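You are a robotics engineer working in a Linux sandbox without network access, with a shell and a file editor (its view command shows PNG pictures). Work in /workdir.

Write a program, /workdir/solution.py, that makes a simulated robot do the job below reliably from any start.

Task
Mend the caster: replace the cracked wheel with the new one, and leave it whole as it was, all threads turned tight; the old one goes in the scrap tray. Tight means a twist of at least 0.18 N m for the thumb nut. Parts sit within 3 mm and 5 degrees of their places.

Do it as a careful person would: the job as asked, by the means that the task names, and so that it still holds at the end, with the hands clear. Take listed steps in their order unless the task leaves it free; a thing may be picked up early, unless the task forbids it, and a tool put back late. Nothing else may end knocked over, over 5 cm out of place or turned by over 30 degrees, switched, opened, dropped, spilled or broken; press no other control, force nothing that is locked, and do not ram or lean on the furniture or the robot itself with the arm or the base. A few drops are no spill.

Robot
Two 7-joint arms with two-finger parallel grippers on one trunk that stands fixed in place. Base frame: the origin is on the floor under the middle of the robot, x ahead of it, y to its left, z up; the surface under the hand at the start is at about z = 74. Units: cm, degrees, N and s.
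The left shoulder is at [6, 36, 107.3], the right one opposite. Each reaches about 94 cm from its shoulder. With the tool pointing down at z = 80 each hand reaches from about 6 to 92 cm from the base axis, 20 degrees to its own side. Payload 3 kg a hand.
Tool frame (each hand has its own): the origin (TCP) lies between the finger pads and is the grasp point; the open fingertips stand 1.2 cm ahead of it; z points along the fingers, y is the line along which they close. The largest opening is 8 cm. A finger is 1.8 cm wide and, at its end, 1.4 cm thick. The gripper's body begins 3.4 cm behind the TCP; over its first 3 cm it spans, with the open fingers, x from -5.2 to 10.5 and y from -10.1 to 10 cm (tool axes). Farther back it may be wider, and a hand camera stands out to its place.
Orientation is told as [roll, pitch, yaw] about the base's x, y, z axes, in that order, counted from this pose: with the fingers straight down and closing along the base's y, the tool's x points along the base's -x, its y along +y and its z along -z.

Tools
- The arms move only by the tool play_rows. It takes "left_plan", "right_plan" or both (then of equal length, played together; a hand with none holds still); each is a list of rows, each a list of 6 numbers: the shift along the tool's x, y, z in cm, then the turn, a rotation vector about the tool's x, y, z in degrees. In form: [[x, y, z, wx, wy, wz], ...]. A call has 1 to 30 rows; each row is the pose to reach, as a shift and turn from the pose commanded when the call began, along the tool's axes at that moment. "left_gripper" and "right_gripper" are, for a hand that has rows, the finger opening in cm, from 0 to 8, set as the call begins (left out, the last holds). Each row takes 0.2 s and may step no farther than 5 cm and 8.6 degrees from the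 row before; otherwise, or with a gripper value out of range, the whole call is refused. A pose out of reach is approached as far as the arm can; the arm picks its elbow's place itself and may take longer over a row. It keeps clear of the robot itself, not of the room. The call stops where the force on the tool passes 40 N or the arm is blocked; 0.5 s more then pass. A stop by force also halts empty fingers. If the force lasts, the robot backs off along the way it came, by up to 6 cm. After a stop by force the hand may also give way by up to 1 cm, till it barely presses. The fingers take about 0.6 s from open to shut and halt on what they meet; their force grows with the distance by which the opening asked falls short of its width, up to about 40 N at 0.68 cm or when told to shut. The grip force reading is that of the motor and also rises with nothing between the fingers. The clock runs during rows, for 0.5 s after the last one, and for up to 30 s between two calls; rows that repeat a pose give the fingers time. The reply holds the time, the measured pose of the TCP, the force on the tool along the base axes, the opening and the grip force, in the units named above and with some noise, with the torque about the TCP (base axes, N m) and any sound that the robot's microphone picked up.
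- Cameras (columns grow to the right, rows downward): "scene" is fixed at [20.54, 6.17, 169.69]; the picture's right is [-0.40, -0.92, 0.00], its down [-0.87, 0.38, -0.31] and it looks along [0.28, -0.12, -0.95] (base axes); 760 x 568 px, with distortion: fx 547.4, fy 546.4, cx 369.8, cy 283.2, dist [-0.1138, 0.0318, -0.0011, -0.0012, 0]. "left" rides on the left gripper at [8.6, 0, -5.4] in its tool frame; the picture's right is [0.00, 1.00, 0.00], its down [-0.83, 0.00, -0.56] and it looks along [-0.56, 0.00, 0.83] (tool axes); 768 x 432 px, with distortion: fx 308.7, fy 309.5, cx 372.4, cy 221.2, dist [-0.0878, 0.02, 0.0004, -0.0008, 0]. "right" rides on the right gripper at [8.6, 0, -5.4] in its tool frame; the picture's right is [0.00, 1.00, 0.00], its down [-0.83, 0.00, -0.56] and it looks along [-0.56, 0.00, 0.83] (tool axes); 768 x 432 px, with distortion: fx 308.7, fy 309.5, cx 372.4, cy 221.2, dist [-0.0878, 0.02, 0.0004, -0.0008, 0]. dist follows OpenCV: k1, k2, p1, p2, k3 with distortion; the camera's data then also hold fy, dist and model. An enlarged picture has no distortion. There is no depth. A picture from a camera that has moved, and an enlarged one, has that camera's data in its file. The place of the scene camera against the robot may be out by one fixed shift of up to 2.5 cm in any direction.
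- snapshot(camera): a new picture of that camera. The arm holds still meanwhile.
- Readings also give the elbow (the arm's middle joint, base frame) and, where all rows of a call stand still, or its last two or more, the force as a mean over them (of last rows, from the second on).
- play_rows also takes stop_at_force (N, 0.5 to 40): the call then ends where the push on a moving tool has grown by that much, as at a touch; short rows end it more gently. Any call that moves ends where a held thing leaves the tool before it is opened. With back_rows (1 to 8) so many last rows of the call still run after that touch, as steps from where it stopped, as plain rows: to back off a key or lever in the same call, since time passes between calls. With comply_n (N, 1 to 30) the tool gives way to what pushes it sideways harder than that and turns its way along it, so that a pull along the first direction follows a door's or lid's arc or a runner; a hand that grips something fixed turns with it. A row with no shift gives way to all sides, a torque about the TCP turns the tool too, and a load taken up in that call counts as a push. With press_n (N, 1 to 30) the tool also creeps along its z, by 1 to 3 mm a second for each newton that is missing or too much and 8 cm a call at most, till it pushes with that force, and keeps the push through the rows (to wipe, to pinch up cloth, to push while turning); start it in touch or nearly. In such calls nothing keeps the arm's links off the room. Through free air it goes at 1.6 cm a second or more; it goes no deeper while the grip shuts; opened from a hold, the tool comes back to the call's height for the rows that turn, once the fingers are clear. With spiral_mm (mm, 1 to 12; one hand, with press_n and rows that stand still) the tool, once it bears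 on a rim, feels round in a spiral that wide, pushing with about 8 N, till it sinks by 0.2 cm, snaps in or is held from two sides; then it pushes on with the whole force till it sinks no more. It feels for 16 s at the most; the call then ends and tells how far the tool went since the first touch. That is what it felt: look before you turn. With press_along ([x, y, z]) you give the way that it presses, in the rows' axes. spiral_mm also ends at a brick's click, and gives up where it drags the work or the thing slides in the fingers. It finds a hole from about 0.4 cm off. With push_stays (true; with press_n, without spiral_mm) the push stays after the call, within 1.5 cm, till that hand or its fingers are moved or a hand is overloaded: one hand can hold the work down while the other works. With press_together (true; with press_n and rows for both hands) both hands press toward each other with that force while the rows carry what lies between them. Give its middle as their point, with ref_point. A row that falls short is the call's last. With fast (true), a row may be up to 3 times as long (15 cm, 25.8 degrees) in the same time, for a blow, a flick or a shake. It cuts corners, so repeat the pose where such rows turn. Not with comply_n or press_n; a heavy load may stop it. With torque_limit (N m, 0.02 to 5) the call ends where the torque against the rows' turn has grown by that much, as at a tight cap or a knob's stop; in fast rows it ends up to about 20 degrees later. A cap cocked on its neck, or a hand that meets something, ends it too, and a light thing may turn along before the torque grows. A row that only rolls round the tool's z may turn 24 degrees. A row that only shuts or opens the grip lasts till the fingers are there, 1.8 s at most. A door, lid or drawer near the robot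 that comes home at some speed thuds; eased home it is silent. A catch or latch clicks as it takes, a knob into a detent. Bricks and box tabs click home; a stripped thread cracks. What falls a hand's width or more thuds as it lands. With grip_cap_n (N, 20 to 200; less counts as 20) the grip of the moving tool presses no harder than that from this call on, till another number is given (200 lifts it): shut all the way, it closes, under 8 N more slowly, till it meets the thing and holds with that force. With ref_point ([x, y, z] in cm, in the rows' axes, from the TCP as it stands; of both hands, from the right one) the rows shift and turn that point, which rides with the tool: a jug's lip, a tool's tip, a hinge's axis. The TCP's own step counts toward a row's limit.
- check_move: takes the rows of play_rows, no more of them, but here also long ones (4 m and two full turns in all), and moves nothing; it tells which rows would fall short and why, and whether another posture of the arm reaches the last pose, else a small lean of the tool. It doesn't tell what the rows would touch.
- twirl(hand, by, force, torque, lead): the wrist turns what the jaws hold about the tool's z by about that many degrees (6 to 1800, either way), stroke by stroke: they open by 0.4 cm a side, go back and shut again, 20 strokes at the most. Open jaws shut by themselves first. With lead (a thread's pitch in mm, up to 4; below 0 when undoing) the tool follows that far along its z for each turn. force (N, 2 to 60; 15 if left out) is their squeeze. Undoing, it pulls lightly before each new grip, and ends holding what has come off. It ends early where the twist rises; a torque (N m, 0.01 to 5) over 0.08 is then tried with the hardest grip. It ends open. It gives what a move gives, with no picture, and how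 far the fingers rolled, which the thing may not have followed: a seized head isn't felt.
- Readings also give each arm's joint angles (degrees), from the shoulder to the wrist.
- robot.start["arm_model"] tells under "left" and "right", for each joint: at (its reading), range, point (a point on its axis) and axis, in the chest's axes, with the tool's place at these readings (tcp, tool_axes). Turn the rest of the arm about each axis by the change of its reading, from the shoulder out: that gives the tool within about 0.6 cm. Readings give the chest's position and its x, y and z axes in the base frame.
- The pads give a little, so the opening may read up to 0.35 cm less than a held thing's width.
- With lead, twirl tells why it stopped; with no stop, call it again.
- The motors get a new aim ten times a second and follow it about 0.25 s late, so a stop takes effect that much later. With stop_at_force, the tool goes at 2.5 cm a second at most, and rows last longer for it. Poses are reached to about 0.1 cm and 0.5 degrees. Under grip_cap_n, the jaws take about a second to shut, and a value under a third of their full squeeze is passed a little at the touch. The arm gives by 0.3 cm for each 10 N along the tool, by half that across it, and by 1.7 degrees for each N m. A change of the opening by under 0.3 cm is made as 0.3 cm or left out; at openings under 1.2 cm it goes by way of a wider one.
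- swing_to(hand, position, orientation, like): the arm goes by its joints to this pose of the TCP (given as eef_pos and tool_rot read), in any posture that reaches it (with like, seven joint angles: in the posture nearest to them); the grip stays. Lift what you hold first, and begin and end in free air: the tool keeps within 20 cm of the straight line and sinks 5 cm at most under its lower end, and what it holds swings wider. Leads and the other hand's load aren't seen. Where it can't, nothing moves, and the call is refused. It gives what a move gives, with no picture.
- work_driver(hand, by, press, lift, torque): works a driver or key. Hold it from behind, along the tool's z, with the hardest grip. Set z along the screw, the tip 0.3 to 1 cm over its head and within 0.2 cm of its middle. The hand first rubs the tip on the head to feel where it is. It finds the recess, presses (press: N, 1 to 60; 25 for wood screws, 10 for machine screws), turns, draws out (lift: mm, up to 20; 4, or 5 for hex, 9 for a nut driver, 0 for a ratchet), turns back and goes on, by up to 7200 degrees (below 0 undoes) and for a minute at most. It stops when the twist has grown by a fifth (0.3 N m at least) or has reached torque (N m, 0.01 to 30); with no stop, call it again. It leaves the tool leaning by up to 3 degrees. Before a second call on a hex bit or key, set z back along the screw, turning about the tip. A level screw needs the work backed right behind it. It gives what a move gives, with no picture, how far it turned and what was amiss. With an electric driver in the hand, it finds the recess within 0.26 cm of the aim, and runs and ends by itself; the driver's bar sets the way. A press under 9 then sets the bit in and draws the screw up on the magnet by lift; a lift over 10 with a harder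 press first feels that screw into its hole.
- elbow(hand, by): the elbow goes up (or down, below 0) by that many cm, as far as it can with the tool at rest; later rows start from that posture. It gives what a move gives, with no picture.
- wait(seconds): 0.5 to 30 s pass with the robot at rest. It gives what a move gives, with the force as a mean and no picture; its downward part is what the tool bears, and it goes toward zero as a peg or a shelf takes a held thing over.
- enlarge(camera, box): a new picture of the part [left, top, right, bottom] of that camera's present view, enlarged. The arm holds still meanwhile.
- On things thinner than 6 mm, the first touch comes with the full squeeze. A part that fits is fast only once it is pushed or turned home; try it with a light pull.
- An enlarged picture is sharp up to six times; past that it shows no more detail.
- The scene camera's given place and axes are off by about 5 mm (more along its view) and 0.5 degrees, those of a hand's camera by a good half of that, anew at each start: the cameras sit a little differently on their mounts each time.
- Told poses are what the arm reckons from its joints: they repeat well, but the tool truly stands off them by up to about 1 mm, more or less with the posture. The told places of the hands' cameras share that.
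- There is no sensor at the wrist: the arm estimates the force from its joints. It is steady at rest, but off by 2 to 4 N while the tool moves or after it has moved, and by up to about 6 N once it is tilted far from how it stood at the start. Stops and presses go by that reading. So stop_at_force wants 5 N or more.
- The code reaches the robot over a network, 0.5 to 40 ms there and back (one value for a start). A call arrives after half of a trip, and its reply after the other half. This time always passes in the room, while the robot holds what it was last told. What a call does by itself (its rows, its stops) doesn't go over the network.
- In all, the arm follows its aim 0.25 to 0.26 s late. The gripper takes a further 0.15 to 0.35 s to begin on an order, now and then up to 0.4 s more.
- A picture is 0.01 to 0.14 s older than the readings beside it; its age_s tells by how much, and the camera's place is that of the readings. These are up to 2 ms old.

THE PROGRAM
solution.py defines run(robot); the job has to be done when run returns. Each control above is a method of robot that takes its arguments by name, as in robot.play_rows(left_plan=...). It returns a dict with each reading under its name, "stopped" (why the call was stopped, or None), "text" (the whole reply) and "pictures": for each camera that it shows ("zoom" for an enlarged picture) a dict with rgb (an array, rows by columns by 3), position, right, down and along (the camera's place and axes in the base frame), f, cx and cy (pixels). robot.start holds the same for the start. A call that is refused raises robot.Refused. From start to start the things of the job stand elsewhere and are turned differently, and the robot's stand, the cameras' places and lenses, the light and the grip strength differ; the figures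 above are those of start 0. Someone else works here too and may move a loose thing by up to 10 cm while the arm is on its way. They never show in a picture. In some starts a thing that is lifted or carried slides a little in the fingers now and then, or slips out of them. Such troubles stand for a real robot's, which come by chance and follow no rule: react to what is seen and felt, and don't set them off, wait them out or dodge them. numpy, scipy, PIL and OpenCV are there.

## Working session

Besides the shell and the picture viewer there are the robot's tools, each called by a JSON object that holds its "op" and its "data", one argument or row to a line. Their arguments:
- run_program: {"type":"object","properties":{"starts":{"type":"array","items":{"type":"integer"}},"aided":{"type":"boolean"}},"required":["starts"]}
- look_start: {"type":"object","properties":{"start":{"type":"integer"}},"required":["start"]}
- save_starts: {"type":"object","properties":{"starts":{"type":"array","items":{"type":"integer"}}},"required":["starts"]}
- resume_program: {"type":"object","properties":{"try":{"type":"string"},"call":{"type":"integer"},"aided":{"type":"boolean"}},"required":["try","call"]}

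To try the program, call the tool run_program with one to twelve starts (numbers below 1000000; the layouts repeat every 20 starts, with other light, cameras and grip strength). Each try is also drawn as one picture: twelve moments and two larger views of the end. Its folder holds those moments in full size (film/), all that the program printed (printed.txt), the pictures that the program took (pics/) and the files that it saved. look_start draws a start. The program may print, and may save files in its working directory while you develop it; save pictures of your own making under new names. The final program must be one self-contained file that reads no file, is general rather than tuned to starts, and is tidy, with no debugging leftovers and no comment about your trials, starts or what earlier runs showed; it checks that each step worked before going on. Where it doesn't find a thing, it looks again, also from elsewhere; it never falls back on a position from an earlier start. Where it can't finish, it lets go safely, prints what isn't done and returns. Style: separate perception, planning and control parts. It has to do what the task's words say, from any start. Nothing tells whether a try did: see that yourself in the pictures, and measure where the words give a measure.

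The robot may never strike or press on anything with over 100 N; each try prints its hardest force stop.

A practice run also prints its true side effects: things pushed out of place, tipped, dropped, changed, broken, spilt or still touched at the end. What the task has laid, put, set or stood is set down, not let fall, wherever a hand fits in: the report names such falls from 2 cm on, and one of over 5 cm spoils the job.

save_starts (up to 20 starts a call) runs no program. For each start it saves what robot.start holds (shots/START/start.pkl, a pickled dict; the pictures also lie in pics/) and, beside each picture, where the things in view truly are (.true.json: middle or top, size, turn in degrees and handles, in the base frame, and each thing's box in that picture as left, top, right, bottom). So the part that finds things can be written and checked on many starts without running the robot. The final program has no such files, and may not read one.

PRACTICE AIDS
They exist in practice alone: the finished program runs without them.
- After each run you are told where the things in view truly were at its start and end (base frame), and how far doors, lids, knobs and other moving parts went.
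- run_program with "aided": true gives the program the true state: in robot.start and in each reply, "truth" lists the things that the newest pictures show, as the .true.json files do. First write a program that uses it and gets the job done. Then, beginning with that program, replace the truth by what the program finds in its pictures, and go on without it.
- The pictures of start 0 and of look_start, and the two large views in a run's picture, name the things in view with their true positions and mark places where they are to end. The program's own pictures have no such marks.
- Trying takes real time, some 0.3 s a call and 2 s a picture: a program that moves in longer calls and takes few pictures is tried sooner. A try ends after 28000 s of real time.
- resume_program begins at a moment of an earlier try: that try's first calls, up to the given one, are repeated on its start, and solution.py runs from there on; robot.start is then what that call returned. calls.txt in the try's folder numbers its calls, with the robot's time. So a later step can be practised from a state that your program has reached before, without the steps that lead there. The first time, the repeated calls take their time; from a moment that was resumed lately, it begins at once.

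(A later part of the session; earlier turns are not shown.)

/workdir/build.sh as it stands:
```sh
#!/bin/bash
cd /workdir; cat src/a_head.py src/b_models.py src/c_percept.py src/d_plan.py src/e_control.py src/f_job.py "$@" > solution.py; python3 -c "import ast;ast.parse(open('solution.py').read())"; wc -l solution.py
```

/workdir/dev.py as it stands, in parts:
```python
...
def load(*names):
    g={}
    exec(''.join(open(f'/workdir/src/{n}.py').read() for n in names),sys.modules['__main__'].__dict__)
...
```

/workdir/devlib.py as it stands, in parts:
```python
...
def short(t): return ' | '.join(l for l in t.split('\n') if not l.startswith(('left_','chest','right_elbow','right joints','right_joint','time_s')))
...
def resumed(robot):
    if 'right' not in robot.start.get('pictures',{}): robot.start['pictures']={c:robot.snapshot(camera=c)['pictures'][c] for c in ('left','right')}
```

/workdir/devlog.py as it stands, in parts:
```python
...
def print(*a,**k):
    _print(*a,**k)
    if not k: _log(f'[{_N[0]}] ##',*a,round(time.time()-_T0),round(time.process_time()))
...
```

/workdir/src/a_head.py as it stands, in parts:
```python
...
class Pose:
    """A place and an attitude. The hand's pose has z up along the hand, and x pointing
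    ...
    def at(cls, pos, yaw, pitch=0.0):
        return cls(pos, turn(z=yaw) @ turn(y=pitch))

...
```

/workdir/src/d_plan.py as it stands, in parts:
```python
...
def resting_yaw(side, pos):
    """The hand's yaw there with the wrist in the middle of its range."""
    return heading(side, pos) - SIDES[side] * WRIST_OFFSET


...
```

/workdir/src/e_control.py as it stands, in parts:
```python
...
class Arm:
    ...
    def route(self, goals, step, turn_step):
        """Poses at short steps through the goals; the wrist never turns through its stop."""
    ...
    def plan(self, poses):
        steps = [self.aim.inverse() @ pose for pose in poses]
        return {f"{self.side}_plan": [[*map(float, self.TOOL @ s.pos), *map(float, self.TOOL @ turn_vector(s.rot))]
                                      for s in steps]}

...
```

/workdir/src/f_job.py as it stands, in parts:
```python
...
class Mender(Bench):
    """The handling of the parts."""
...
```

```bash
cd /workdir && cat src/f_job.py
```

```text
# ======================================================================================
# The job
# ======================================================================================

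class Bench:
    """What is known of the work place, and the ways of looking at it."""

    def __init__(self, robot):
        self.right, self.left = Arm(robot, "right"), Arm(robot, "left")
        self.arm = self.left  # the one that is out over the board
        self.board = self.tray = self.caster = None
        self.fitted = [OLD_WHEEL, PLATE, NUT]  # the parts in the caster
        self.places = {}                       # where the other parts were last seen
        self.bumps = []                        # places where the hand met something unforeseen
        self.held, self.in_hand = None, None   # the part in the jaws, and its pose there

    def obstacles(self, but=None):
        return ([leaflet_space(self.board)] + [(self.caster, box) for box in VISE_BOXES] + tray_walls(self.tray)
                + [(pose, part.box) for part, pose in self.places.items() if part is not but]
                + [(self.seat(part), part.box) for part in self.fitted if but not in self.fitted])

    def seat(self, part):
        return self.caster.raised(part.seat)

    def safe_z(self):
        if self.held is None:
            return self.board.z + TRAVEL_HEIGHT
        hanging = (Pose(np.zeros(3), self.arm.aim.rot) @ self.in_hand).apply(box_points(self.held.box, 9))
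        return self.board.z + max(STUD_TIP + CARRY_GAP - hanging[:, 2].min(), TRAVEL_HEIGHT - 1.0)

    def travel(self, goal, opening=None):
        """Take the hand over the goal, at a height that clears all on the board."""
        if self.board is None:
            self.arm.move(goal, opening=opening)
            return
        start, end = self.arm.aim.at_least(self.safe_z()), goal.at_least(self.safe_z())
        way = [] if start.is_near(end, 3, 10) else [turning_place(self.board, pose) for pose in (start, end)]
        if start.pos[2] > self.arm.aim.pos[2] + 1.0:
            self.arm.move(start)
        self.arm.move(start, *way, end, opening=opening)

    def park(self):
        self.travel(Pose([36, 38 * SIDES[self.arm.side], 110]))

    def use(self, arm):
        if arm is not self.arm:
            self.park()
            self.arm = arm

    def arm_for(self, point, wanted):
        other = self.left if wanted is self.right else self.right
        return wanted if is_within_reach(wanted.side, point) or not is_within_reach(other.side, point) else other

    def overviews(self):
        """Pictures of the work place from above, from one place after another."""
        for along in (0, -20, 20):
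            middle = Pose([49, -4, 116]) if self.board is None else self.board.pose.raised(40)
            hand = middle @ Pose.at([0, along, 0], 0, 15)
            for _ in range(8):
                if self.arm.reaches(hand):
                    self.travel(hand, opening=None if self.held else 8)
                    yield self.arm.look()
                    break
                inward = shoulder(self.arm.side) - hand.pos[:2]
                hand = Pose(hand.pos + np.r_[4 * inward / np.linalg.norm(inward), -1], hand.rot)

    def update(self, view):
        """Note where the tray and the vise stand in an overview; returns whether both were seen."""
        tray, middle = find_tray(view, self.board), find_vise(view, self.board)
        self.tray = tray or self.tray
        if middle is None:
            return False
        fit = fit_vise(self.arm.zoom(middle + [[0, 0, 0], [0, 0, 8]], 11), middle)
        if fit.support > 0.55:
            self.caster = fit.pose
        return tray is not None and fit.support > 0.55

    def survey(self):
        self.use(self.right)
        self.board = next(filter(None, map(find_board, self.overviews())), None)
        if self.board is None:
            raise Trouble("the work board is not to be seen")
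        for view in self.overviews():
            self.board = find_board(view) or self.board
            if self.update(view):
                return
        raise Trouble("the vise or the scrap tray is not to be seen")

    def calibrate(self, part, guess, yaw):
        """Find how the working arm's camera sits on its mount; returns the part's exact pose."""
        top, views = guess.apply(part.middle + part.height * UP), []
        for hand in calibration_views(top, yaw):
            hand = hand.at_least(self.safe_z())
            if clearance(hand.apply(hand_points(8)), self.obstacles()) > 0.5 and self.arm.reaches(hand):
                self.travel(hand)
                views.append(self.arm.zoom(top[None], part.width / 2 + 1.8))
        result = calibrate(views, part, guess)
        if result is None:
            raise Trouble(f"the views of the {part.name} do not agree")
        self.arm.mount, pose = result
        return pose

    def measure_caster(self):
        """Calibrate on the nut, which also gives the exact place of the caster and height of the board."""
        nut = self.calibrate(NUT, self.seat(NUT), self.caster.yaw + 180)
        self.caster = Pose(nut.pos - NUT.seat * UP, self.caster.rot)
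        self.tray = self.tray.raised(self.caster.pos[2] - self.board.z)
        self.board.pose = self.board.pose.raised(self.caster.pos[2] - self.board.z)

    def face_caster(self):
        self.use(self.right)
        self.travel(self.caster @ Pose.at([-6, 0, 0], 180))

    def see_caster(self):
        """Measure the open caster; if it is not where it was, look for the vise again."""
        overviews = self.overviews()
        while True:
            self.face_caster()
            view = self.arm.zoom(self.caster.apply(caster_edges(self.fitted)[:, :3]), 1.0)
            fit = fit_caster(view, self.caster, self.fitted)
            if fit.support > 0.55:
                self.caster = fit.pose
                return
            if not any(map(self.update, overviews)):
                raise Trouble("the caster is not to be seen")

    def see_tray(self):
        """Look at the tray from just above; if it is not where it was, look for it again."""
        overviews = self.overviews()
        while True:
            self.travel(Pose.at(self.tray.pos, resting_yaw(self.arm.side, self.tray.pos)))
            tray = find_tray(self.arm.look(), self.board)
            if tray:
                self.tray = tray
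                return
            if not any(map(self.update, overviews)):
                raise Trouble("the scrap tray is not to be seen")

    def see_in_caster(self, part):
        """The part's pose if it is on the axle or the stud, else None."""
        self.face_caster()
        guess = self.seat(part).raised(0.3)
        view = self.arm.zoom(guess.apply(part.edges[:, :3]), 1.2)
        fit = fit_level(view, part.edges, guess, 1.2, 0.6, min(part.period / 2, 30))
        self.fitted = [other for other in self.fitted if other is not part]
        if not looks_like(view, self.board, part, fit) or fit.pose.pos[2] < self.seat(part).pos[2] - 0.4:
            return None
        self.fitted.append(part)
        return fit.pose

    def see_lying(self, part, guess, span, arm):
        """The part's pose if it lies about there, else None."""
        middle = guess.apply(part.middle)
        self.use(self.arm_for(middle, arm))
        for swing in (0, -90 * SIDES[self.arm.side]):
            hand = Pose.at(middle, self.board.pose.yaw + swing).at_least(self.safe_z())
            if clearance(hand.apply(hand_points(8)), [leaflet_space(self.board)]) < 0 or not self.arm.reaches(hand):
                continue
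            self.travel(hand)
            view = self.arm.zoom(middle[None] + part.height * UP, span + 3.0)
            fit = fit_part(view, part, guess, span)
            if looks_like(view, self.board, part, fit):
                self.places[part] = fit.pose
                if not self.arm.mount.any():
                    self.places[part] = self.calibrate(part, fit.pose, resting_yaw(self.arm.side, middle))
                return self.places[part]
        return None

    def locate(self, part, arm):
        """Find a part: where it was last seen, or else anywhere on and about the board."""
        last = self.places.pop(part, None)
        pose = self.see_lying(part, last, 1.5, arm) if last else self.see_in_caster(part)
        return pose or self.search(part, arm)

    def search(self, part, arm):
        for view in self.overviews():
            self.update(view)
            for spot in find_spots(view, self.board, part):
                pose = self.see_lying(part, Pose(spot - part.middle), 2.0, arm)
                if pose:
                    return pose
            pose = self.see_in_caster(part)
            if pose:
                return pose
        raise Trouble(f"the {part.name} is not to be found")

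    def holds(self):
        return self.held is not None and abs(self.arm.opening - self.held.width + 0.1) < 0.4

    def see_held(self):
        """Measure how the part sits in the jaws; returns its pose."""
        part, hand = self.held, self.arm.pose
        if not self.holds():
            raise Trouble(f"the {part.name} is not in the jaws")
        view = self.arm.zoom((hand @ self.in_hand).apply(part.edges[:, :3]), 0.6)
        fit = fit_held(view, part, hand, self.in_hand)
        if fit.support < 0.55:
            raise Trouble(f"the {part.name} sits askew in the jaws")
        self.in_hand = hand.inverse() @ fit.pose
        return fit.pose


class Mender(Bench):
    """The handling of the parts."""

    TOUCH, PULL = 8.0, 12.0  # N; the vise stands loose and takes little more
    TWIST = 0.3              # N m, well over what counts as tight

    def reach_for(self, part, pose):
        """Put the open jaws round a part."""
        grips = plan_grips(self.arm.side, part, pose, self.obstacles(but=part))
        hand, opening = next((grip for grip in grips[:12] if self.arm.reaches(grip[0])), (None, None))
        if hand is None:
            raise Trouble(f"the hand does not get at the {part.name}")
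        self.travel(hand, opening)
        if not self.arm.sink_to(hand, self.TOUCH + 1, slow=part.height + 0.5):
            raise Trouble(f"the fingers met something by the {part.name}")

    def unscrew(self, nut):
        """Turn the nut off its thread; it ends in the jaws."""
        for _ in range(6):
            self.reach_for(NUT, nut)
            if "come off" in (self.arm.twirl(-1800, force=30, torque=1.0) or ""):
                return
            nut = self.see_in_caster(NUT)
            if nut is None:
                raise Trouble("the thumb nut has left its stud")
        raise Trouble("the thumb nut does not come off")

    def lift(self):
        return self.arm.feel_to(self.arm.aim.at_least(self.safe_z()), self.PULL, step=0.4)

    def pick(self, part, pose):
        if part is NUT and part in self.fitted:
            self.unscrew(pose)
            in_hand = Pose.at(part.grip, 15).inverse()
        else:
            self.reach_for(part, pose)
            in_hand = self.arm.pose.inverse() @ pose
        self.arm.set_jaws(0)
        self.held, self.in_hand = part, in_hand
        if not self.holds():
            raise Trouble(f"the jaws missed the {part.name}")
        self.places.pop(part, None)
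        self.fitted = [other for other in self.fitted if other is not part]
        if not self.lift():
            raise Trouble(f"the {part.name} did not come up with the hand")
        if self.is_held_straight():
            self.see_held()

    def is_held_straight(self):
        return self.in_hand.tilt < 4 and (self.held is not PLATE or abs(self.in_hand.yaw) > 90)

    def release(self):
        self.arm.set_jaws(min(self.held.width + 1.2, 8.0))
        self.held = None

    def set_down(self, pose):
        """Lower the held part until it stands at about this pose, and let go."""
        part, hand = self.held, pose @ self.in_hand.inverse()
        self.travel(hand)
        self.arm.sink_to(hand.raised(-0.5), self.TOUCH - 1, slow=2.0)
        if not self.holds():
            self.places[part] = pose
            raise Trouble(f"the {part.name} slipped out of the jaws")
        if self.arm.pose.pos[2] > hand.pos[2] + 1.0:
            self.bumps.append((pose, part.box))
            raise Trouble(f"the {part.name} met something on its way down")
        self.release()
        self.places[part] = pose

    def lay_aside(self, taker=None):
        self.set_down(plan_parking(self.arm.side, (taker or self.right).side, self.held, self.in_hand,
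                                   self.board, self.caster, self.obstacles() + self.bumps))

    def lay_in_tray(self):
        self.see_tray()
        self.see_held()
        self.set_down(Pose.at(self.tray.pos + TRAY_FLOOR * UP, self.arm.aim.yaw + self.in_hand.yaw))

    def fit_on(self):
        """Lower the held part over the stud to its seat; the nut also gets its first turns."""
        part = self.held
        self.see_caster()
        self.see_held()
        seat = self.seat(part).raised(THREAD_LENGTH if part is NUT else 0.0)
        if part is not PLATE:
            seat = seat @ Pose.at(np.zeros(3), 180 + self.in_hand.yaw)
        hand = seat @ self.in_hand.inverse()
        self.travel(hand)
        self.arm.sink_to(hand.raised(-0.4), self.TOUCH)
        if self.see_held().pos[2] > seat.pos[2] + 0.22:
            self.arm.feel_round(self.TOUCH)
            if self.see_held().pos[2] > seat.pos[2] + 0.25:
                raise Trouble(f"the {part.name} does not go down over the stud")
        if part is NUT:
            self.held = None
            self.arm.twirl(1800, force=30, torque=self.TWIST)
        else:
            self.release()
        self.fitted.append(part)

    def is_aside(self, part, pose):
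        return part not in self.fitted

    def is_in_tray(self, part, pose):
        return part not in self.fitted and np.abs(self.tray.inverse().apply(pose.pos)[:2]).max() < TRAY_HALF - 1.5

    def is_on_stud(self, part, pose):
        return part in self.fitted

    def is_seated(self, part, pose):
        return (part in self.fitted and pose.pos[2] < self.seat(part).pos[2] + 0.25
                and (part is not PLATE or abs(wrap(pose.yaw - self.caster.yaw)) < 3))

    def recover(self):
        """After a trouble: put down what is still held, and get the fingers clear."""
        if self.holds() and self.lift() and self.holds():
            self.lay_aside()
        elif self.held:
            self.release()
        self.arm.feel_to(self.arm.aim.at_least(self.safe_z()), self.PULL, step=0.4)

    def bring(self, part, is_there, put, arm):
        """Find, take and put a part until it is seen to be where it should."""
        for _ in range(10):
            try:
                self.recover()
                pose = self.locate(part, arm)
                if is_there(part, pose):
                    return
                self.pick(part, pose)
                if self.arm is arm and self.is_held_straight():
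                    put()
                else:
                    self.lay_aside(arm)
            except Trouble as trouble:
                print(f"Trouble: {trouble}.")
        raise Trouble(f"the {part.name} did not get to its place")

    def try_twist(self, nut):
        """Turn the gripped nut on in small steps; returns the greatest twist that it held at rest."""
        self.reach_for(NUT, nut)
        self.arm.set_jaws(0)
        self.arm.play([self.arm.aim] * 4)
        idle, twist = self.arm.reading("torque")[2], 0.0
        for _ in range(14):
            self.arm.play([self.arm.aim @ Pose.at(np.zeros(3), -1.5)] * 4)
            twist = max(twist, self.arm.reading("torque")[2] - idle)
            if twist >= self.TWIST:
                break
        self.arm.set_jaws(NUT.width + 1.2)
        return twist

    def tighten(self):
        stop = None
        for _ in range(10):
            self.bring(NUT, self.is_on_stud, self.fit_on, self.right)
            nut = self.see_in_caster(NUT)
            if nut is None:
                continue
            if stop and self.is_seated(NUT, nut):
                twist = self.try_twist(nut)
                if twist >= self.TWIST - 0.03:
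                    print(f"The thumb nut is seated and holds a twist of {twist:.2f} N m.")
                    return
            else:
                self.reach_for(NUT, nut)
            stop = self.arm.twirl(1800, force=30, torque=self.TWIST)
        raise Trouble("the thumb nut does not get tight")

    def prepare(self):
        for tries_left in (2, 1, 0):
            try:
                self.survey()
                self.measure_caster()
                self.search(NEW_WHEEL, self.right)
                return
            except Trouble:
                if not tries_left:
                    raise

    def scrap_old_wheel(self):
        self.bring(OLD_WHEEL, self.is_in_tray, self.lay_in_tray, self.arm_for(self.tray.pos, self.right))

    def steps(self):
        right = self.right
        return [("find the caster, the tray and the new wheel", self.prepare),
                ("take off the thumb nut", lambda: self.bring(NUT, self.is_aside, self.lay_aside, right)),
                ("take off the side plate", lambda: self.bring(PLATE, self.is_aside, self.lay_aside, right)),
                ("put the cracked wheel in the tray", self.scrap_old_wheel),
                ("fit the new wheel", lambda: self.bring(NEW_WHEEL, self.is_seated, self.fit_on, right)),
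                ("fit the side plate", lambda: self.bring(PLATE, self.is_seated, self.fit_on, right)),
                ("fit and tighten the thumb nut", self.tighten)]

    def withdraw(self):
        if self.board is not None:
            self.recover()
        self.park()


def run(robot):
    mender = Mender(robot)
    steps = mender.steps()
    try:
        while steps:
            name, step = steps[0]
            step()
            print(f"Done: {name}.")
            steps.pop(0)
    except (Trouble, robot.Refused) as trouble:
        print(f"Stopped: {trouble}. Not done: {'; '.join(name for name, _ in steps)}.")
    try:
        mender.withdraw()
    except (Trouble, robot.Refused) as trouble:
        print(f"The hand could not be drawn back: {trouble}.")
```

```bash
cd /workdir && cat devlog.py devlib.py dev.py; ls runs; ls runs/016*start23
```

```text
# ---- development logging ----
import pickle, functools
np.set_printoptions(suppress=True,linewidth=220,precision=2)
_LOG=open('log.txt','w'); _N=[0]; _VIEWS=[]
import time
_T0=time.time()
def _log(*a): print(*a,file=_LOG,flush=True)
def _f(x):
    if isinstance(x,Pose): return f"P({x.pos} y{x.yaw:.1f} t{x.tilt:.1f})"
    if isinstance(x,Fit): return f"Fit({_f(x.pose)} s{x.support:.2f})"
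    if isinstance(x,Part): return x.name
    if isinstance(x,Arm): return x.side
    if isinstance(x,View): return f"V{getattr(x,'n','?')}"
    if isinstance(x,Board): return f"B({_f(x.pose)} {x.colour})"
    if isinstance(x,(list,tuple)): return '['+', '.join(_f(y) for y in x[:6])+']'
    if isinstance(x,np.ndarray): return str(x) if x.size<7 else 'arr'
    if isinstance(x,float): return f"{x:.2f}"
    if callable(x): return getattr(x,'__name__','')
    return str(x)[:110]
def _wrap(owner,name,pre=False,extra=None):
    fn=owner[name] if isinstance(owner,dict) else getattr(owner,name)
    @functools.wraps(fn)
    def w(*a,**k):
        args=' '.join(_f(x) for x in a[:4] if not isinstance(x,(Bench,Board)))
        if pre: _log(f'[{_N[0]}] >',name,args)
        r=fn(*a,**k)
        if not pre: _log(f'[{_N[0]}]    ',name,args,'->',_f(r),extra(a,r) if extra else '')
        return r
    if isinstance(owner,dict): owner[name]=w
    else: setattr(owner,name,w)
def _st(a,r):
    A=a[0]; return f"| at {_f(A.pose)} F{A.reading('force')} w{A.opening} g{A.reading('grip_force')} {str(A.reply['stopped'])[:70]} {A.reply.get('fingers rolled','')} {'HEARD' if 'heard' in A.reply['text'] else ''}"
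for n in ('find_board','find_tray','find_vise','fit_vise','find_spots','fit_held','fit_caster','calibrate','plan_parking'): _wrap(globals(),n)
_wrap(globals(),'looks_like',extra=lambda a,r: np.median(a[0].colours(a[3].pose.apply(a[2].skin)),axis=0)-a[1].colour)
for n in ('sink_to','feel_round','set_jaws','twirl'): _wrap(Arm,n,extra=_st)
_wrap(Mender,'lift',extra=lambda a,r:_st([a[0].arm],r))
_wrap(Bench,'see_held',extra=lambda a,r:'in hand '+_f(a[0].in_hand))
_wrap(Mender,'try_twist')
for n in ('pick','set_down','fit_on','bring','locate','search'): _wrap(Mender,n,pre=True)
_vi=View.__init__
def _vinit(s,p,m):
    _vi(s,p,m); s.n=len(_VIEWS); _VIEWS.append(1)
    q={k:v for k,v in p.items() if k!='rgb'}; q['jpg']=cv2.imencode('.jpg',p['rgb'][:,:,::-1],[1,96])[1].tobytes(); q['mount']=m; q['call']=_N[0]
    with open('views.pkl','ab') as f: pickle.dump(q,f)
View.__init__=_vinit
class _R:
    def __init__(s,r): s.r=r; s.start=r.start; s.Refused=r.Refused
    def __getattr__(s,n):
        def c(**k):
            _N[0]+=1; r=getattr(s.r,n)(**k)
            if 'heard' in r['text'] or 'left the tool' in r['text']: _log(f'[{_N[0]}] !!',r.get('stopped'),[l for l in r['text'].split('\n') if 'heard' in l],r.get('right_eef_pos'))
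            return r
        return c
_run=run; _print=print
def print(*a,**k):
    _print(*a,**k)
    if not k: _log(f'[{_N[0]}] ##',*a,round(time.time()-_T0),round(time.process_time()))
def run(robot): _run(_R(robot))
np.set_printoptions(suppress=True,linewidth=220,precision=2)
def short(t): return ' | '.join(l for l in t.split('\n') if not l.startswith(('left_','chest','right_elbow','right joints','right_joint','time_s')))
def truth(b,*names):
    r=b.arm.robot.snapshot(camera='right')
    return [(t['name'],t['centre'],t['yaw'],t['tilt']) for n in names for t in r['truth'] if t['name']==n and 'centre' in t]
def resumed(robot):
    if 'right' not in robot.start.get('pictures',{}): robot.start['pictures']={c:robot.snapshot(camera=c)['pictures'][c] for c in ('left','right')}
import pickle,time,json,sys
def load(*names):
    g={}
    exec(''.join(open(f'/workdir/src/{n}.py').read() for n in names),sys.modules['__main__'].__dict__)
import numpy as np, cv2
np.set_printoptions(suppress=True,linewidth=220,precision=2)
def draw(v,E,reach=2,label=''):
    M=sys.modules['__main__']
    im=np.clip(255*(v.rgb[:,:,::-1]/255.)**0.7,0,255).astype(np.uint8).copy()
    if E is not None:
        ok=M.match(v,E,reach)[0]
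        for i,q in enumerate(v.project(E[:,:3])):
            if np.all(np.abs(q)<5000): cv2.circle(im,(int(q[0]*16),int(q[1]*16)),28,(0,255,0) if ok[i] else (0,0,255),-1,cv2.LINE_AA,4)
    cv2.putText(im,label,(4,18),0,0.6,(0,255,255),2)
    return im
def sheet(ims,cols,W=512,fn='/workdir/tmp/a.png'):
    ims=[cv2.resize(i,(W,int(i.shape[0]*W/i.shape[1])),interpolation=cv2.INTER_AREA) for i in ims]
    h=max(i.shape[0] for i in ims)
    ims=[np.pad(i,((0,h-i.shape[0]),(0,0),(0,0))) for i in ims]
    while len(ims)%cols: ims.append(ims[0]*0)
    cv2.imwrite(fn,np.vstack([np.hstack(ims[i:i+cols]) for i in range(0,len(ims),cols)]))
def T(tr,n):
    r=[t for t in tr if t['name']==n and 'centre' in t]
    return r[0] if r else None
def start_truth(s):
    return sum([json.load(open(f'/workdir/shots/{s%20}/pics/000_{c}.true.json'))['things'] for c in ('scene','left','right')],[])
002_start0
003_start0
004_start0
005_start0
006_start1
007_start1
008_start1
009_start1
010_start0
010_start11
010_start13
010_start16
010_start18
010_start2
010_start3
010_start4
010_start5
010_start6
010_start7
010_start8
011_start1
012_start1
013_start1
014_start1
015_start2
015_start6
016_start0
016_start21
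016_start23
016_start24
016_start25
016_start27
016_start28
016_start29
016_start30
016_start31
016_start33
016_start34
calls.txt
film
film.png
log.txt
pics
printed.txt
solution.py
views.pkl
```

```bash
cd /workdir && cat runs/016_start23/printed.txt; cut -c1-230 runs/016_start23/log.txt | sed -n 1,400p | grep -n -i -E "cracked|tray|Trouble|!!" | head -50
```

```text
Done: find the caster, the tray and the new wheel.
Done: take off the thumb nut.
Done: take off the side plate.
Trouble: the right arm stopped: out of reach.
Trouble: the right arm stopped: out of reach.
Trouble: the right arm stopped: out of reach.
Trouble: the right arm stopped: out of reach.
Trouble: the right arm stopped: out of reach.
Trouble: the right arm stopped: out of reach.
Trouble: the cracked wheel did not come up with the hand.
Trouble: the cracked wheel did not come up with the hand.
Trouble: the right arm stopped: out of reach.
Trouble: the right arm stopped: stopped in row 8 (right hand): the held thing left the tool; the commanded pose is now the measured one.
Stopped: the cracked wheel did not get to its place. Not done: put the cracked wheel in the tray; fit the new wheel; fit the side plate; fit and tighten the thumb nut.
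3:[7]     find_tray V3 -> P([40.62 31.62 74.9 ] y0.0 t0.0) 
8:[30]     find_tray V11 -> P([41.   31.62 74.97] y0.0 t0.0) 
13:[34] ## Done: find the caster, the tray and the new wheel. 53 4
53:[104] > bring cracked wheel is_in_tray lay_in_tray
54:[105] > locate cracked wheel right
55:[107]     looks_like V22 cracked wheel Fit(P([48.11  3.33 79.29] y-132.4 t0.0) s0.86) -> True [-0.25 -0.1   0.57]
56:[107] > pick cracked wheel P([48.11  3.33 79.29] y-132.4 t0.0)
60:[114]     fit_held V23 cracked wheel P([48.06  3.35 85.55] y62.4 t0.3) P([-0.07 -0.01 -1.35] y165.2 t0.3) -> Fit(P([48.07  3.31 84.25] y-132.4 t0.2) s0.90) 
62:[115] ## Trouble: the right arm stopped: out of reach. 485 7
64:[116]     plan_parking right right cracked wheel P([-0.04 -0.03 -1.3 ] y165.2 t0.2) -> P([39.42  5.15 74.97] y167.8 t0.0) 
68:[122] > locate cracked wheel right
69:[125]     looks_like V24 cracked wheel Fit(P([39.49  5.06 74.88] y167.8 t0.0) s0.92) -> True [-0.1  -0.11  0.45]
70:[125] > pick cracked wheel P([39.49  5.06 74.88] y167.8 t0.0)
74:[133]     fit_held V25 cracked wheel P([39.51  5.08 85.62] y42.7 t0.1) P([-0.03 -0.04 -1.42] y125.1 t0.1) -> Fit(P([39.51  5.06 84.27] y167.8 t0.1) s0.94) 
76:[134] ## Trouble: the right arm stopped: out of reach. 529 8
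78:[135]     plan_parking right right cracked wheel P([-0.01 -0.02 -1.35] y125.1 t0.1) -> P([39.42  5.15 74.97] y127.7 t0.0) 
82:[141] > locate cracked wheel right
83:[144]     looks_like V26 cracked wheel Fit(P([39.51  5.08 74.9 ] y127.7 t0.0) s0.92) -> True [-0.07 -0.11  0.44]
84:[144] > pick cracked wheel P([39.51  5.08 74.9 ] y127.7 t0.0)
88:[152]     fit_held V27 cracked wheel P([39.45  5.1  85.6 ] y43.0 t0.2) P([-0.03 -0.04 -1.4 ] y84.7 t0.2) -> Fit(P([39.51  5.1  84.21] y127.7 t0.1) s0.94) 
90:[153] ## Trouble: the right arm stopped: out of reach. 578 9
92:[154]     plan_parking right right cracked wheel P([ 0.04 -0.04 -1.39] y84.7 t0.2) -> P([39.42  5.15 74.97] y87.3 t0.0) 
96:[160] > locate cracked wheel right
97:[163]     looks_like V28 cracked wheel Fit(P([39.45  5.13 74.9 ] y87.3 t0.0) s0.94) -> True [ 0.08 -0.11  0.44]
98:[163] > pick cracked wheel P([39.45  5.13 74.9 ] y87.3 t0.0)
102:[171]     fit_held V29 cracked wheel P([39.5   5.16 85.5 ] y42.0 t0.2) P([-0.01 -0.04 -1.38] y45.3 t0.1) -> Fit(P([39.48  5.12 84.18] y87.3 t0.2) s0.94) 
104:[172] ## Trouble: the right arm stopped: out of reach. 624 10
106:[173]     plan_parking right right cracked wheel P([-0.03 -0.02 -1.33] y45.3 t0.2) -> P([39.42  5.15 74.97] y47.9 t0.0) 
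110:[179] > locate cracked wheel right
111:[182]     looks_like V30 cracked wheel Fit(P([39.38  5.16 74.91] y47.9 t0.0) s0.93) -> True [-0.   -0.11  0.44]
112:[182] > pick cracked wheel P([39.38  5.16 74.91] y47.9 t0.0)
116:[190]     fit_held V31 cracked wheel P([39.43  5.12 85.68] y42.9 t0.4) P([-0.06  0.03 -1.45] y5.0 t0.4) -> Fit(P([39.39  5.05 84.28] y47.9 t0.7) s0.94) 
118:[191] ## Trouble: the right arm stopped: out of reach. 687 12
120:[192]     plan_parking right right cracked wheel P([-0.07 -0.03 -1.4 ] y5.0 t1.1) -> P([39.42  5.15 74.97] y7.6 t0.0) 
124:[198] > locate cracked wheel right
125:[201]     looks_like V32 cracked wheel Fit(P([39.35  5.16 74.89] y7.6 t0.0) s0.93) -> True [-0.03 -0.11  0.43]
126:[201] > pick cracked wheel P([39.35  5.16 74.89] y7.6 t0.0)
130:[209]     fit_held V33 cracked wheel P([39.36  5.11 85.58] y42.7 t0.2) P([-0.08  0.05 -1.42] y-35.1 t0.2) -> Fit(P([39.33  5.06 84.24] y7.6 t0.4) s0.94) 
132:[210] ## Trouble: the right arm stopped: out of reach. 757 13
134:[211]     plan_parking right right cracked wheel P([-0.06 -0.01 -1.34] y-35.1 t0.3) -> P([39.42  5.15 74.97] y-32.5 t0.0) 
138:[217] > locate cracked wheel right
139:[220]     looks_like V34 cracked wheel Fit(P([39.43  5.22 74.9 ] y-32.5 t0.0) s0.90) -> True [-0.05 -0.11  0.43]
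140:[220] > pick cracked wheel P([39.43  5.22 74.9 ] y-32.5 t0.0)
143:[226] !! stopped in row 6 (right hand): the held thing left the tool; the commanded pose is now the measured one [] [39.4, 5.25, 78.48]
145:[226] ## Trouble: the cracked wheel did not come up with the hand. 793 14
147:[229] > locate cracked wheel right
148:[231]     looks_like V35 cracked wheel Fit(P([48.03  3.2  78.24] y-132.4 t0.0) s0.47) -> False [-0.02  0.    0.08]
149:[231] > search cracked wheel right
150:[234]     find_tray V36 -> P([40.88 31.62 74.97] y0.0 t0.0) 
153:[235]     find_spots V36 cracked wheel -> [[54.    9.   74.97], [39.75  5.   74.97], [ 32.   -12.25  74.97], [ 32.   -22.5   74.97]] 
```

```bash
cd /workdir && cat runs/016_start25/printed.txt; cut -c1-230 runs/016_start25/log.txt | sed -n 1,400p | grep -n -i -E "cracked|tray|Trouble|!!" | head -30; head -c 1500 runs/016_start25/calls.txt
```

```text
Done: find the caster, the tray and the new wheel.
Done: take off the thumb nut.
Done: take off the side plate.
Trouble: the right arm stopped: out of reach.
Trouble: the right arm stopped: out of reach.
Trouble: the right arm stopped: out of reach.
Trouble: the right arm stopped: out of reach.
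Trouble: the right arm stopped: out of reach.
Trouble: the right arm stopped: out of reach.
Trouble: the right arm stopped: out of reach.
Trouble: the right arm stopped: out of reach.
Trouble: the right arm stopped: out of reach.
Trouble: the right arm stopped: out of reach.
Stopped: the cracked wheel did not get to its place. Not done: put the cracked wheel in the tray; fit the new wheel; fit the side plate; fit and tighten the thumb nut.
3:[7]     find_tray V3 -> P([36.   28.75 74.9 ] y0.0 t0.0) 
8:[30]     find_tray V11 -> P([36.37 28.87 75.11] y0.0 t0.0) 
13:[34] ## Done: find the caster, the tray and the new wheel. 55 4
53:[94] > bring cracked wheel is_in_tray lay_in_tray
54:[95] > locate cracked wheel right
55:[97]     looks_like V22 cracked wheel Fit(P([48.24 -4.18 79.45] y-114.0 t0.0) s0.89) -> True [-0.23 -0.11  0.56]
56:[97] > pick cracked wheel P([48.24 -4.18 79.45] y-114.0 t0.0)
60:[104]     fit_held V23 cracked wheel P([48.27 -4.06 85.68] y81.1 t0.3) P([-0.1  -0.03 -1.39] y164.8 t0.3) -> Fit(P([48.25 -4.17 84.39] y-114.1 t0.1) s0.90) 
62:[105] ## Trouble: the right arm stopped: out of reach. 446 7
64:[106]     plan_parking right right cracked wheel P([-0.1  -0.   -1.29] y164.8 t0.2) -> P([ 37.66 -17.23  75.11] y-129.2 t0.0) 
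68:[112] > locate cracked wheel right
69:[115]     looks_like V24 cracked wheel Fit(P([ 37.54 -17.26  74.97] y-129.2 t0.0) s0.90) -> True [-0.18 -0.11  0.46]
70:[115] > pick cracked wheel P([ 37.54 -17.26  74.97] y-129.2 t0.0)
74:[123]     fit_held V25 cracked wheel P([ 37.47 -17.26  85.66] y75.6 t0.2) P([-0.07  0.   -1.4 ] y155.2 t0.2) -> Fit(P([ 37.47 -17.27  84.43] y-129.2 t0.2) s0.90) 
76:[124] ## Trouble: the right arm stopped: out of reach. 505 8
78:[125]     plan_parking right right cracked wheel P([-0.01  0.   -1.23] y155.2 t0.1) -> P([ 37.66 -17.23  75.11] y-138.8 t0.0) 
82:[131] > locate cracked wheel right
83:[134]     looks_like V26 cracked wheel Fit(P([ 37.69 -17.36  74.95] y-138.8 t0.0) s0.89) -> True [-0.21 -0.11  0.44]
84:[134] > pick cracked wheel P([ 37.69 -17.36  74.95] y-138.8 t0.0)
88:[142]     fit_held V27 cracked wheel P([ 37.74 -17.46  85.68] y76.2 t0.2) P([ 0.    0.06 -1.37] y145.0 t0.2) -> Fit(P([ 37.75 -17.46  84.46] y-138.8 t0.4) s0.92) 
90:[143] ## Trouble: the right arm stopped: out of reach. 559 9
92:[144]     plan_parking right right cracked wheel P([ 0.   -0.01 -1.22] y145.0 t0.5) -> P([ 37.66 -17.23  75.11] y-149.0 t0.0) 
96:[150] > locate cracked wheel right
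97:[153]     looks_like V28 cracked wheel Fit(P([ 37.63 -17.32  74.96] y-149.0 t0.0) s0.88) -> True [-0.3  -0.1   0.44]
98:[153] > pick cracked wheel P([ 37.63 -17.32  74.96] y-149.0 t0.0)
102:[161]     fit_held V29 cracked wheel P([ 37.68 -17.29  85.8 ] y75.7 t0.2) P([-0.04  0.05 -1.43] y135.3 t0.2) -> Fit(P([ 37.69 -17.31  84.52] y-149.0 t0.7) s0.92) 
104:[162] ## Trouble: the right arm stopped: out of reach. 619 10
106:[163]     plan_parking right right cracked wheel P([-0.02 -0.01 -1.28] y135.3 t0.7) -> P([ 37.66 -17.23  75.11] y-158.7 t0.0) 
110:[169] > locate cracked wheel right
111:[172]     looks_like V30 cracked wheel Fit(P([ 37.67 -17.22  74.94] y-158.7 t0.0) s0.89) -> True [-0.27 -0.1   0.44]
1 2.1 s play_rows
2 2.2 s check_move
3 4.7 s play_rows
4 4.8 s snapshot
5 4.8 s check_move
6 7.0 s play_rows
7 7.0 s snapshot
8 7.2 s enlarge
9 7.7 s check_move
10 11.2 s play_rows
11 11.3 s enlarge
12 11.3 s check_move
13 13.4 s play_rows
14 13.5 s enlarge
15 13.5 s check_move
16 17.2 s play_rows
17 17.3 s enlarge
18 17.3 s check_move
19 21.9 s play_rows
20 23.8 s play_rows
21 23.8 s enlarge
22 23.9 s check_move
23 27.8 s play_rows
24 27.8 s enlarge
25 27.9 s check_move
26 30.4 s play_rows
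27 30.4 s enlarge
28 32.2 s check_move
29 35.8 s play_rows
30 35.8 s snapshot
31 35.9 s enlarge
32 36.5 s check_move
33 40.6 s play_rows
34 40.7 s enlarge
35 41.5 s play_rows
36 44.9 s play_rows
37 44.9 s enlarge
38 45.3 s check_move
39 47.6 s play_rows
40 48.5 s play_rows
41 51.9 s play_rows
42 118.0 s twirl
43 119.1 s play_rows
44 123.6 s play_rows
45 126.3 s play_rows
46 126.4 s enlarge
47 126.8 s check_move
48 128.9 s play_rows
49 129.8 s play_rows
50 133.2 s play_rows
51 199.5 s twirl
52 204.1 s play_rows
53 208.6 s play_rows
54 211.2 s play_rows
55 215.7 s play_rows
56 217.6 s play_rows
57 217.6 s enlarge
58 218.1 s check_move
59 220.4 s play_rows
60 221.1 s play_rows
61 224.4 s play_rows
62 261.7 s twirl
63 262.9 s play_rows
64 263.8 s play_rows
65 263.8 s enlarge
66 268.6 s play_rows
67 271.6 s play_rows
68 275.7 s play_rows
69 278.7 s play_rows
70 280.2 s play_rows
71 284.8 s play_rows
72 286.5 s play_rows
73 286.5 s check_move
74 289.9 s play_rows
75 289.9 s enlarge
76 290.8 s pl
```

```bash
cd /workdir && cat e9.py; cat > e10.py <<'EOF'
def run(robot):
    resumed(robot)
    b=Mender(robot); A=b.right
    print(short(robot.start['text']))
    for pos in ([41,31.6,85.5],[41,31.6,76.7],[36,29,85.5],[36,29,76.7],[45,25,85.5],[50,25,85.5],[36,20,85.5]):
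        for dy in (0,45,-45):
            g=Pose.at(pos,resting_yaw('right',np.array(pos))+dy)
            t=robot.check_move(**A.plan(A.route([g],40,60)))['text']
            print(pos,dy,t[:330].replace('\n',' | '))
EOF
./build.sh devlib.py e10.py
```

```text
def run(robot):
    resumed(robot)
    b=Bench(robot); b.arm=A=b.right; A.mount=np.array([0.389,0.343,-0.326,0.328,0.077,0.103])
    b.board=Board(Pose([50,-8,75.1]),np.array([4.45,.13,-.07])); b.caster=Pose.at([45.2,-5.6,75.1],-124); b.tray=Pose([40,16,75.1])
    p=b.see_in_caster(NUT); hand,o=plan_grips('right',NUT,p,b.obstacles(NUT))[0]
    b.travel(hand,o); A.feel_to(hand,9); 
    A.play([A.aim]*4); print('open',A.reading('torque'))
    A.set_jaws(0); A.play([A.aim]*4); print('shut',A.reading('torque'),A.pose.yaw)
    for k in range(26):
        g=A.aim@Pose.at([0,0,0],-(1 if k<8 else 2)); A.play([g]*4)
        print(k,round(g.yaw,1),round(A.pose.yaw,1),A.reading('torque')[2],A.opening,[t[2] for t in truth(b,'thumb nut','caster vise')] if k%2 else '', A.reply['stopped'], 'heard' in A.reply['text'])
1232 solution.py
```

{"op": "resume_program", "data": {
  "try": "016_start23",
  "call": 114
}}

```text
start 23: the program ran to its end; ended at 376 s after 23 calls; force stops 0; side effects: cracked wheel is still touched; picture: runs/017_start23/film.png
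truly, at the start (base frame, cm): caster vise middle [53.9, 6.5, 79.0], turned -132.0 degrees; new wheel middle [52.3, -19.0, 75.8], turned 70.0 degrees; side plate middle [49.4, 4.4, 81.8], turned -132.0 degrees; thumb nut middle [48.4, 3.3, 83.0], turned -132.0 degrees; cracked wheel middle [48.4, 3.3, 80.2], turned -132.0 degrees; scrap tray top [41.0, 32.1, 75.3], turned -90.0 degrees; scrap tray middle [41.0, 32.1, 76.0], turned -90.0 degrees; caster leaflet middle [82.4, 5.9, 87.3], turned -93.0 degrees; caster work board middle [50.1, 7.1, 74.4], turned -90.0 degrees
truly, at the end (base frame, cm): caster vise middle [53.7, 6.3, 79.0], turned -134.0 degrees; new wheel middle [52.3, -19.0, 75.8], turned 70.0 degrees; side plate middle [50.1, -6.8, 75.3], turned -87.0 degrees; thumb nut middle [42.6, -3.9, 75.7], turned 120.0 degrees; cracked wheel middle [48.1, 3.3, 85.2], turned -134.0 degrees; scrap tray top [40.9, 32.1, 75.3], turned -90.0 degrees; caster work board middle [50.1, 7.1, 74.4], turned -90.0 degrees; scrap tray middle [40.9, 32.1, 76.0], turned -90.0 degrees; caster leaflet middle [82.4, 5.9, 87.3], turned -93.0 degrees
4.37 times; it has an f, cx and cy of its own
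[41, 31.6, 85.5] 0 right hand would fall short: row 1 (row 1: the arm would meet the other arm; short by 1.2 cm and 2.0 degrees; no clear posture reaches the last pose from here; it does with the tool turned by [14.0, 5.0, 0.0] degrees about the base axes)
[41, 31.6, 85.5] 45 right hand would fall short: row 2 (row 2: the arm would meet the other arm; short by 2.5 cm and 8.0 degrees; no clear posture reaches the last pose from here; it does with the tool turned by [13.0, -7.0, 0.0] degrees about the base axes)
[41, 31.6, 85.5] -45 right hand would fall short: row 1 (row 1: the arm would meet the other arm; short by 2.7 cm and 0.0 degrees; no clear posture reaches the last pose from here; it does with the tool turned by [14.0, 5.0, 0.0] degrees about the base axes)
[41, 31.6, 76.7] 0 every row is in reach
[41, 31.6, 76.7] 45 every row is in reach
[41, 31.6, 76.7] -45 every row is in reach
[36, 29, 85.5] 0 right hand would fall short: row 1 (row 1: the arm would meet the other arm; short by 3.7 cm and 6.0 degrees; no clear posture reaches the last pose from here; it does with the tool turned by [5.0, -14.0, 0.0] degrees about the base axes)
[36, 29, 85.5] 45 right hand would fall short: row 2 (row 2: the arm would meet the other arm; short by 3.7 cm and 12.0 degrees; no clear posture reaches the last pose from here; it does with the tool turned by [14.0, -6.0, 0.0] degrees about the base axes)
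[36, 29, 85.5] -45 right hand would fall short: row 1 (row 1: the arm would meet the other arm; short by 3.8 cm and 0.0 degrees; no clear posture reaches the last pose from here; it does with the tool turned by [-6.0, -14.0, 0.0] degrees about the base axes)
[36, 29, 76.7] 0 every row is in reach
[36, 29, 76.7] 45 every row is in reach
[36, 29, 76.7] -45 every row is in reach
[45, 25, 85.5] 0 every row is in reach
[45, 25, 85.5] 45 every row is in reach
[45, 25, 85.5] -45 every row is in reach
[50, 25, 85.5] 0 every row is in reach
[50, 25, 85.5] 45 every row is in reach
[50, 25, 85.5] -45 every row is in reach
[36, 20, 85.5] 0 every row is in reach
[36, 20, 85.5] 45 every row is in reach
[36, 20, 85.5] -45 every row is in reach
```

View /workdir/runs/016_start23/film.png

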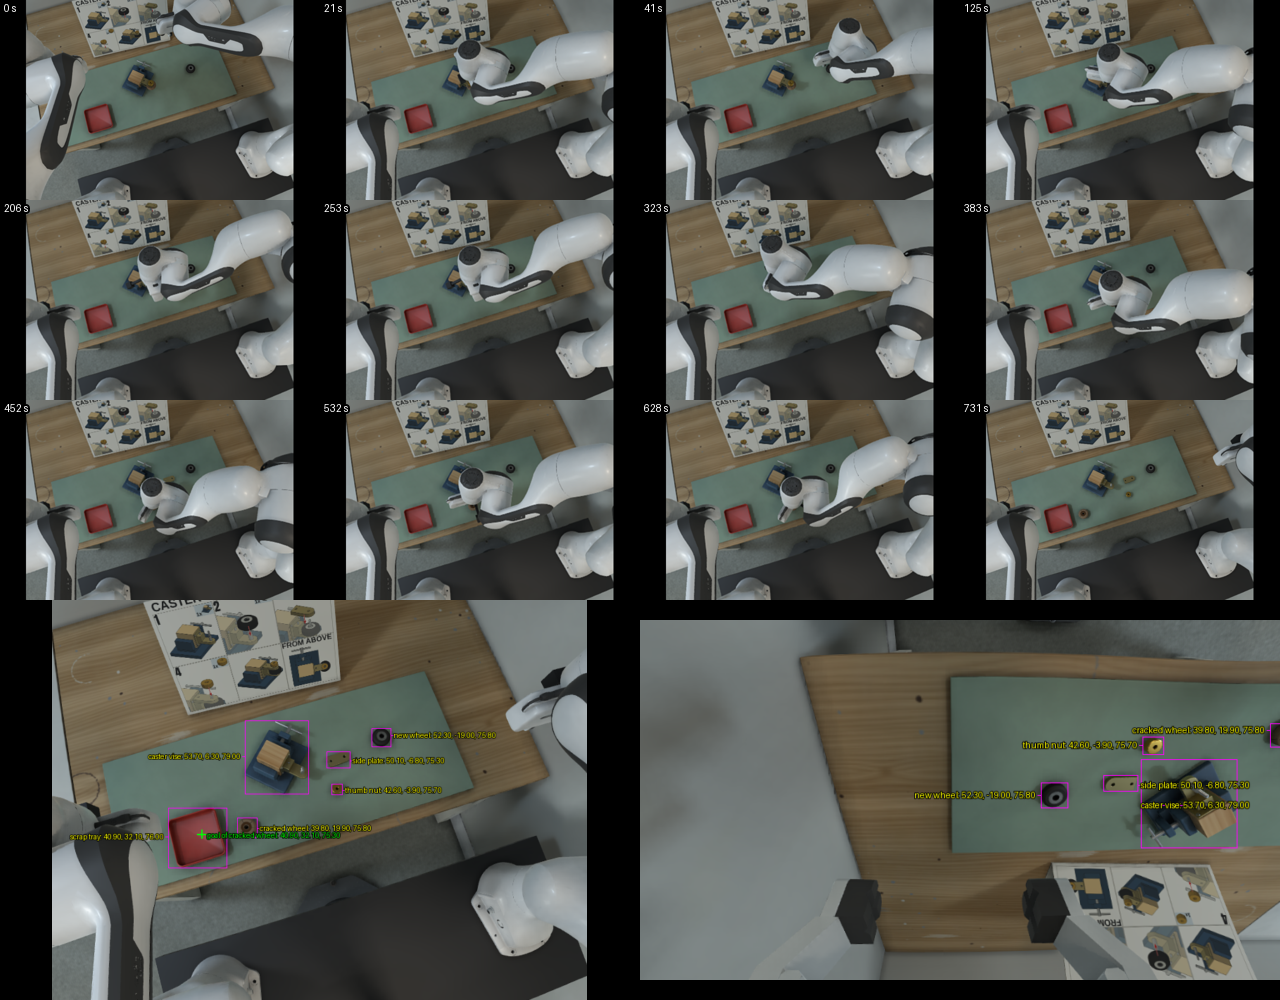

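```bash
cd /workdir && cat > /tmp/m.py <<'EOF'
import cv2,numpy as np
ims=[cv2.resize(cv2.imread(f'/workdir/shots/{s}/pics/000_scene.png'),(304,227)) for s in range(20)]
cv2.imwrite('/workdir/tmp/a.png',np.vstack([np.hstack(ims[i:i+5]) for i in range(0,20,5)]))
EOF
python3 /tmp/m.py; python3 - <<'EOF'
import json
for s in range(20):
    th=sum([json.load(open(f'/workdir/shots/{s}/pics/000_{c}.true.json'))['things'] for c in ('scene','left','right')],[])
    d={}
    for t in th:
        if 'centre' in t: d.setdefault(t['name'],t)
    print(s,[(n[:9],[round(v) for v in t['centre'][:2]],round(t['yaw'])) for n,t in d.items() if n in('scrap tray','new wheel','thumb nut','caster work board')], [n for n in d if n not in ('scrap tray','new wheel','thumb nut','caster work board','caster vise','side plate','cracked wheel','caster leaflet')])
EOF
```

```text
0 [('new wheel', [58, -33], 32), ('thumb nut', [53, -9], -95), ('scrap tra', [47, 18], -89), ('caster wo', [56, -7], -89)] []
1 [('new wheel', [63, -21], 139), ('thumb nut', [46, -6], -123), ('caster wo', [50, -8], -89), ('scrap tra', [40, 16], -89)] []
2 [('new wheel', [63, -20], 173), ('thumb nut', [53, -5], -107), ('scrap tra', [53, 19], -13), ('caster wo', [56, 7], -90)] []
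3 [('new wheel', [52, -19], 70), ('thumb nut', [48, 3], -132), ('scrap tra', [41, 32], -90), ('caster wo', [50, 7], -90)] []
4 [('new wheel', [72, -13], -9), ('thumb nut', [56, -18], -100), ('scrap tra', [51, 13], -90), ('caster wo', [60, -12], -90)] []
5 [('new wheel', [54, -20], 76), ('thumb nut', [48, -4], -113), ('scrap tra', [36, 29], -90), ('caster wo', [45, 4], -90)] []
6 [('new wheel', [75, -29], -122), ('thumb nut', [76, -9], -46), ('scrap tra', [66, 26], -90), ('caster wo', [75, 1], -90)] []
7 [('new wheel', [57, -16], 64), ('thumb nut', [35, -6], -146), ('scrap tra', [36, 20], -90), ('caster wo', [44, -5], -90)] []
8 [('new wheel', [74, -31], -146), ('thumb nut', [64, -24], -91), ('scrap tra', [65, 4], -53), ('caster wo', [65, -10], -89)] []
9 [('new wheel', [65, -23], -17), ('thumb nut', [48, -18], -87), ('scrap tra', [47, 13], -90), ('caster wo', [55, -12], -90)] []
10 [('new wheel', [61, -33], 107), ('thumb nut', [60, -13], -69), ('scrap tra', [51, 20], -89), ('caster wo', [60, -5], -89)] []
11 [('new wheel', [72, -41], 95), ('thumb nut', [58, -14], -142), ('scrap tra', [56, 12], -90), ('caster wo', [65, -13], -90)] []
12 [('new wheel', [67, -14], -10), ('thumb nut', [56, 0], -66), ('scrap tra', [47, 28], -90), ('caster wo', [56, 3], -90)] []
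13 [('new wheel', [76, -29], -89), ('thumb nut', [68, -15], -96), ('scrap tra', [55, 22], -88), ('caster wo', [65, -3], -88)] []
14 [('new wheel', [65, -28], 178), ('thumb nut', [68, -5], -104), ('scrap tra', [56, 26], -89), ('caster wo', [66, 1], -89)] []
15 [('new wheel', [62, -31], -61), ('thumb nut', [68, -12], -64), ('scrap tra', [57, 21], -91), ('caster wo', [65, -4], -91)] []
16 [('new wheel', [55, -18], 41), ('thumb nut', [45, -2], -74), ('scrap tra', [36, 28], -90), ('caster wo', [45, 3], -90)] []
17 [('new wheel', [50, -14], 108), ('thumb nut', [43, -1], -90), ('scrap tra', [36, 23], -91), ('caster wo', [45, -2], -91)] []
18 [('new wheel', [66, -30], 137), ('thumb nut', [57, -12], -36), ('scrap tra', [46, 16], -89), ('caster wo', [55, -9], -89)] []
19 [('new wheel', [45, -32], -17), ('thumb nut', [46, -14], -114), ('caster wo', [46, -6], -90), ('scrap tra', [37, 19], -90)] []
```

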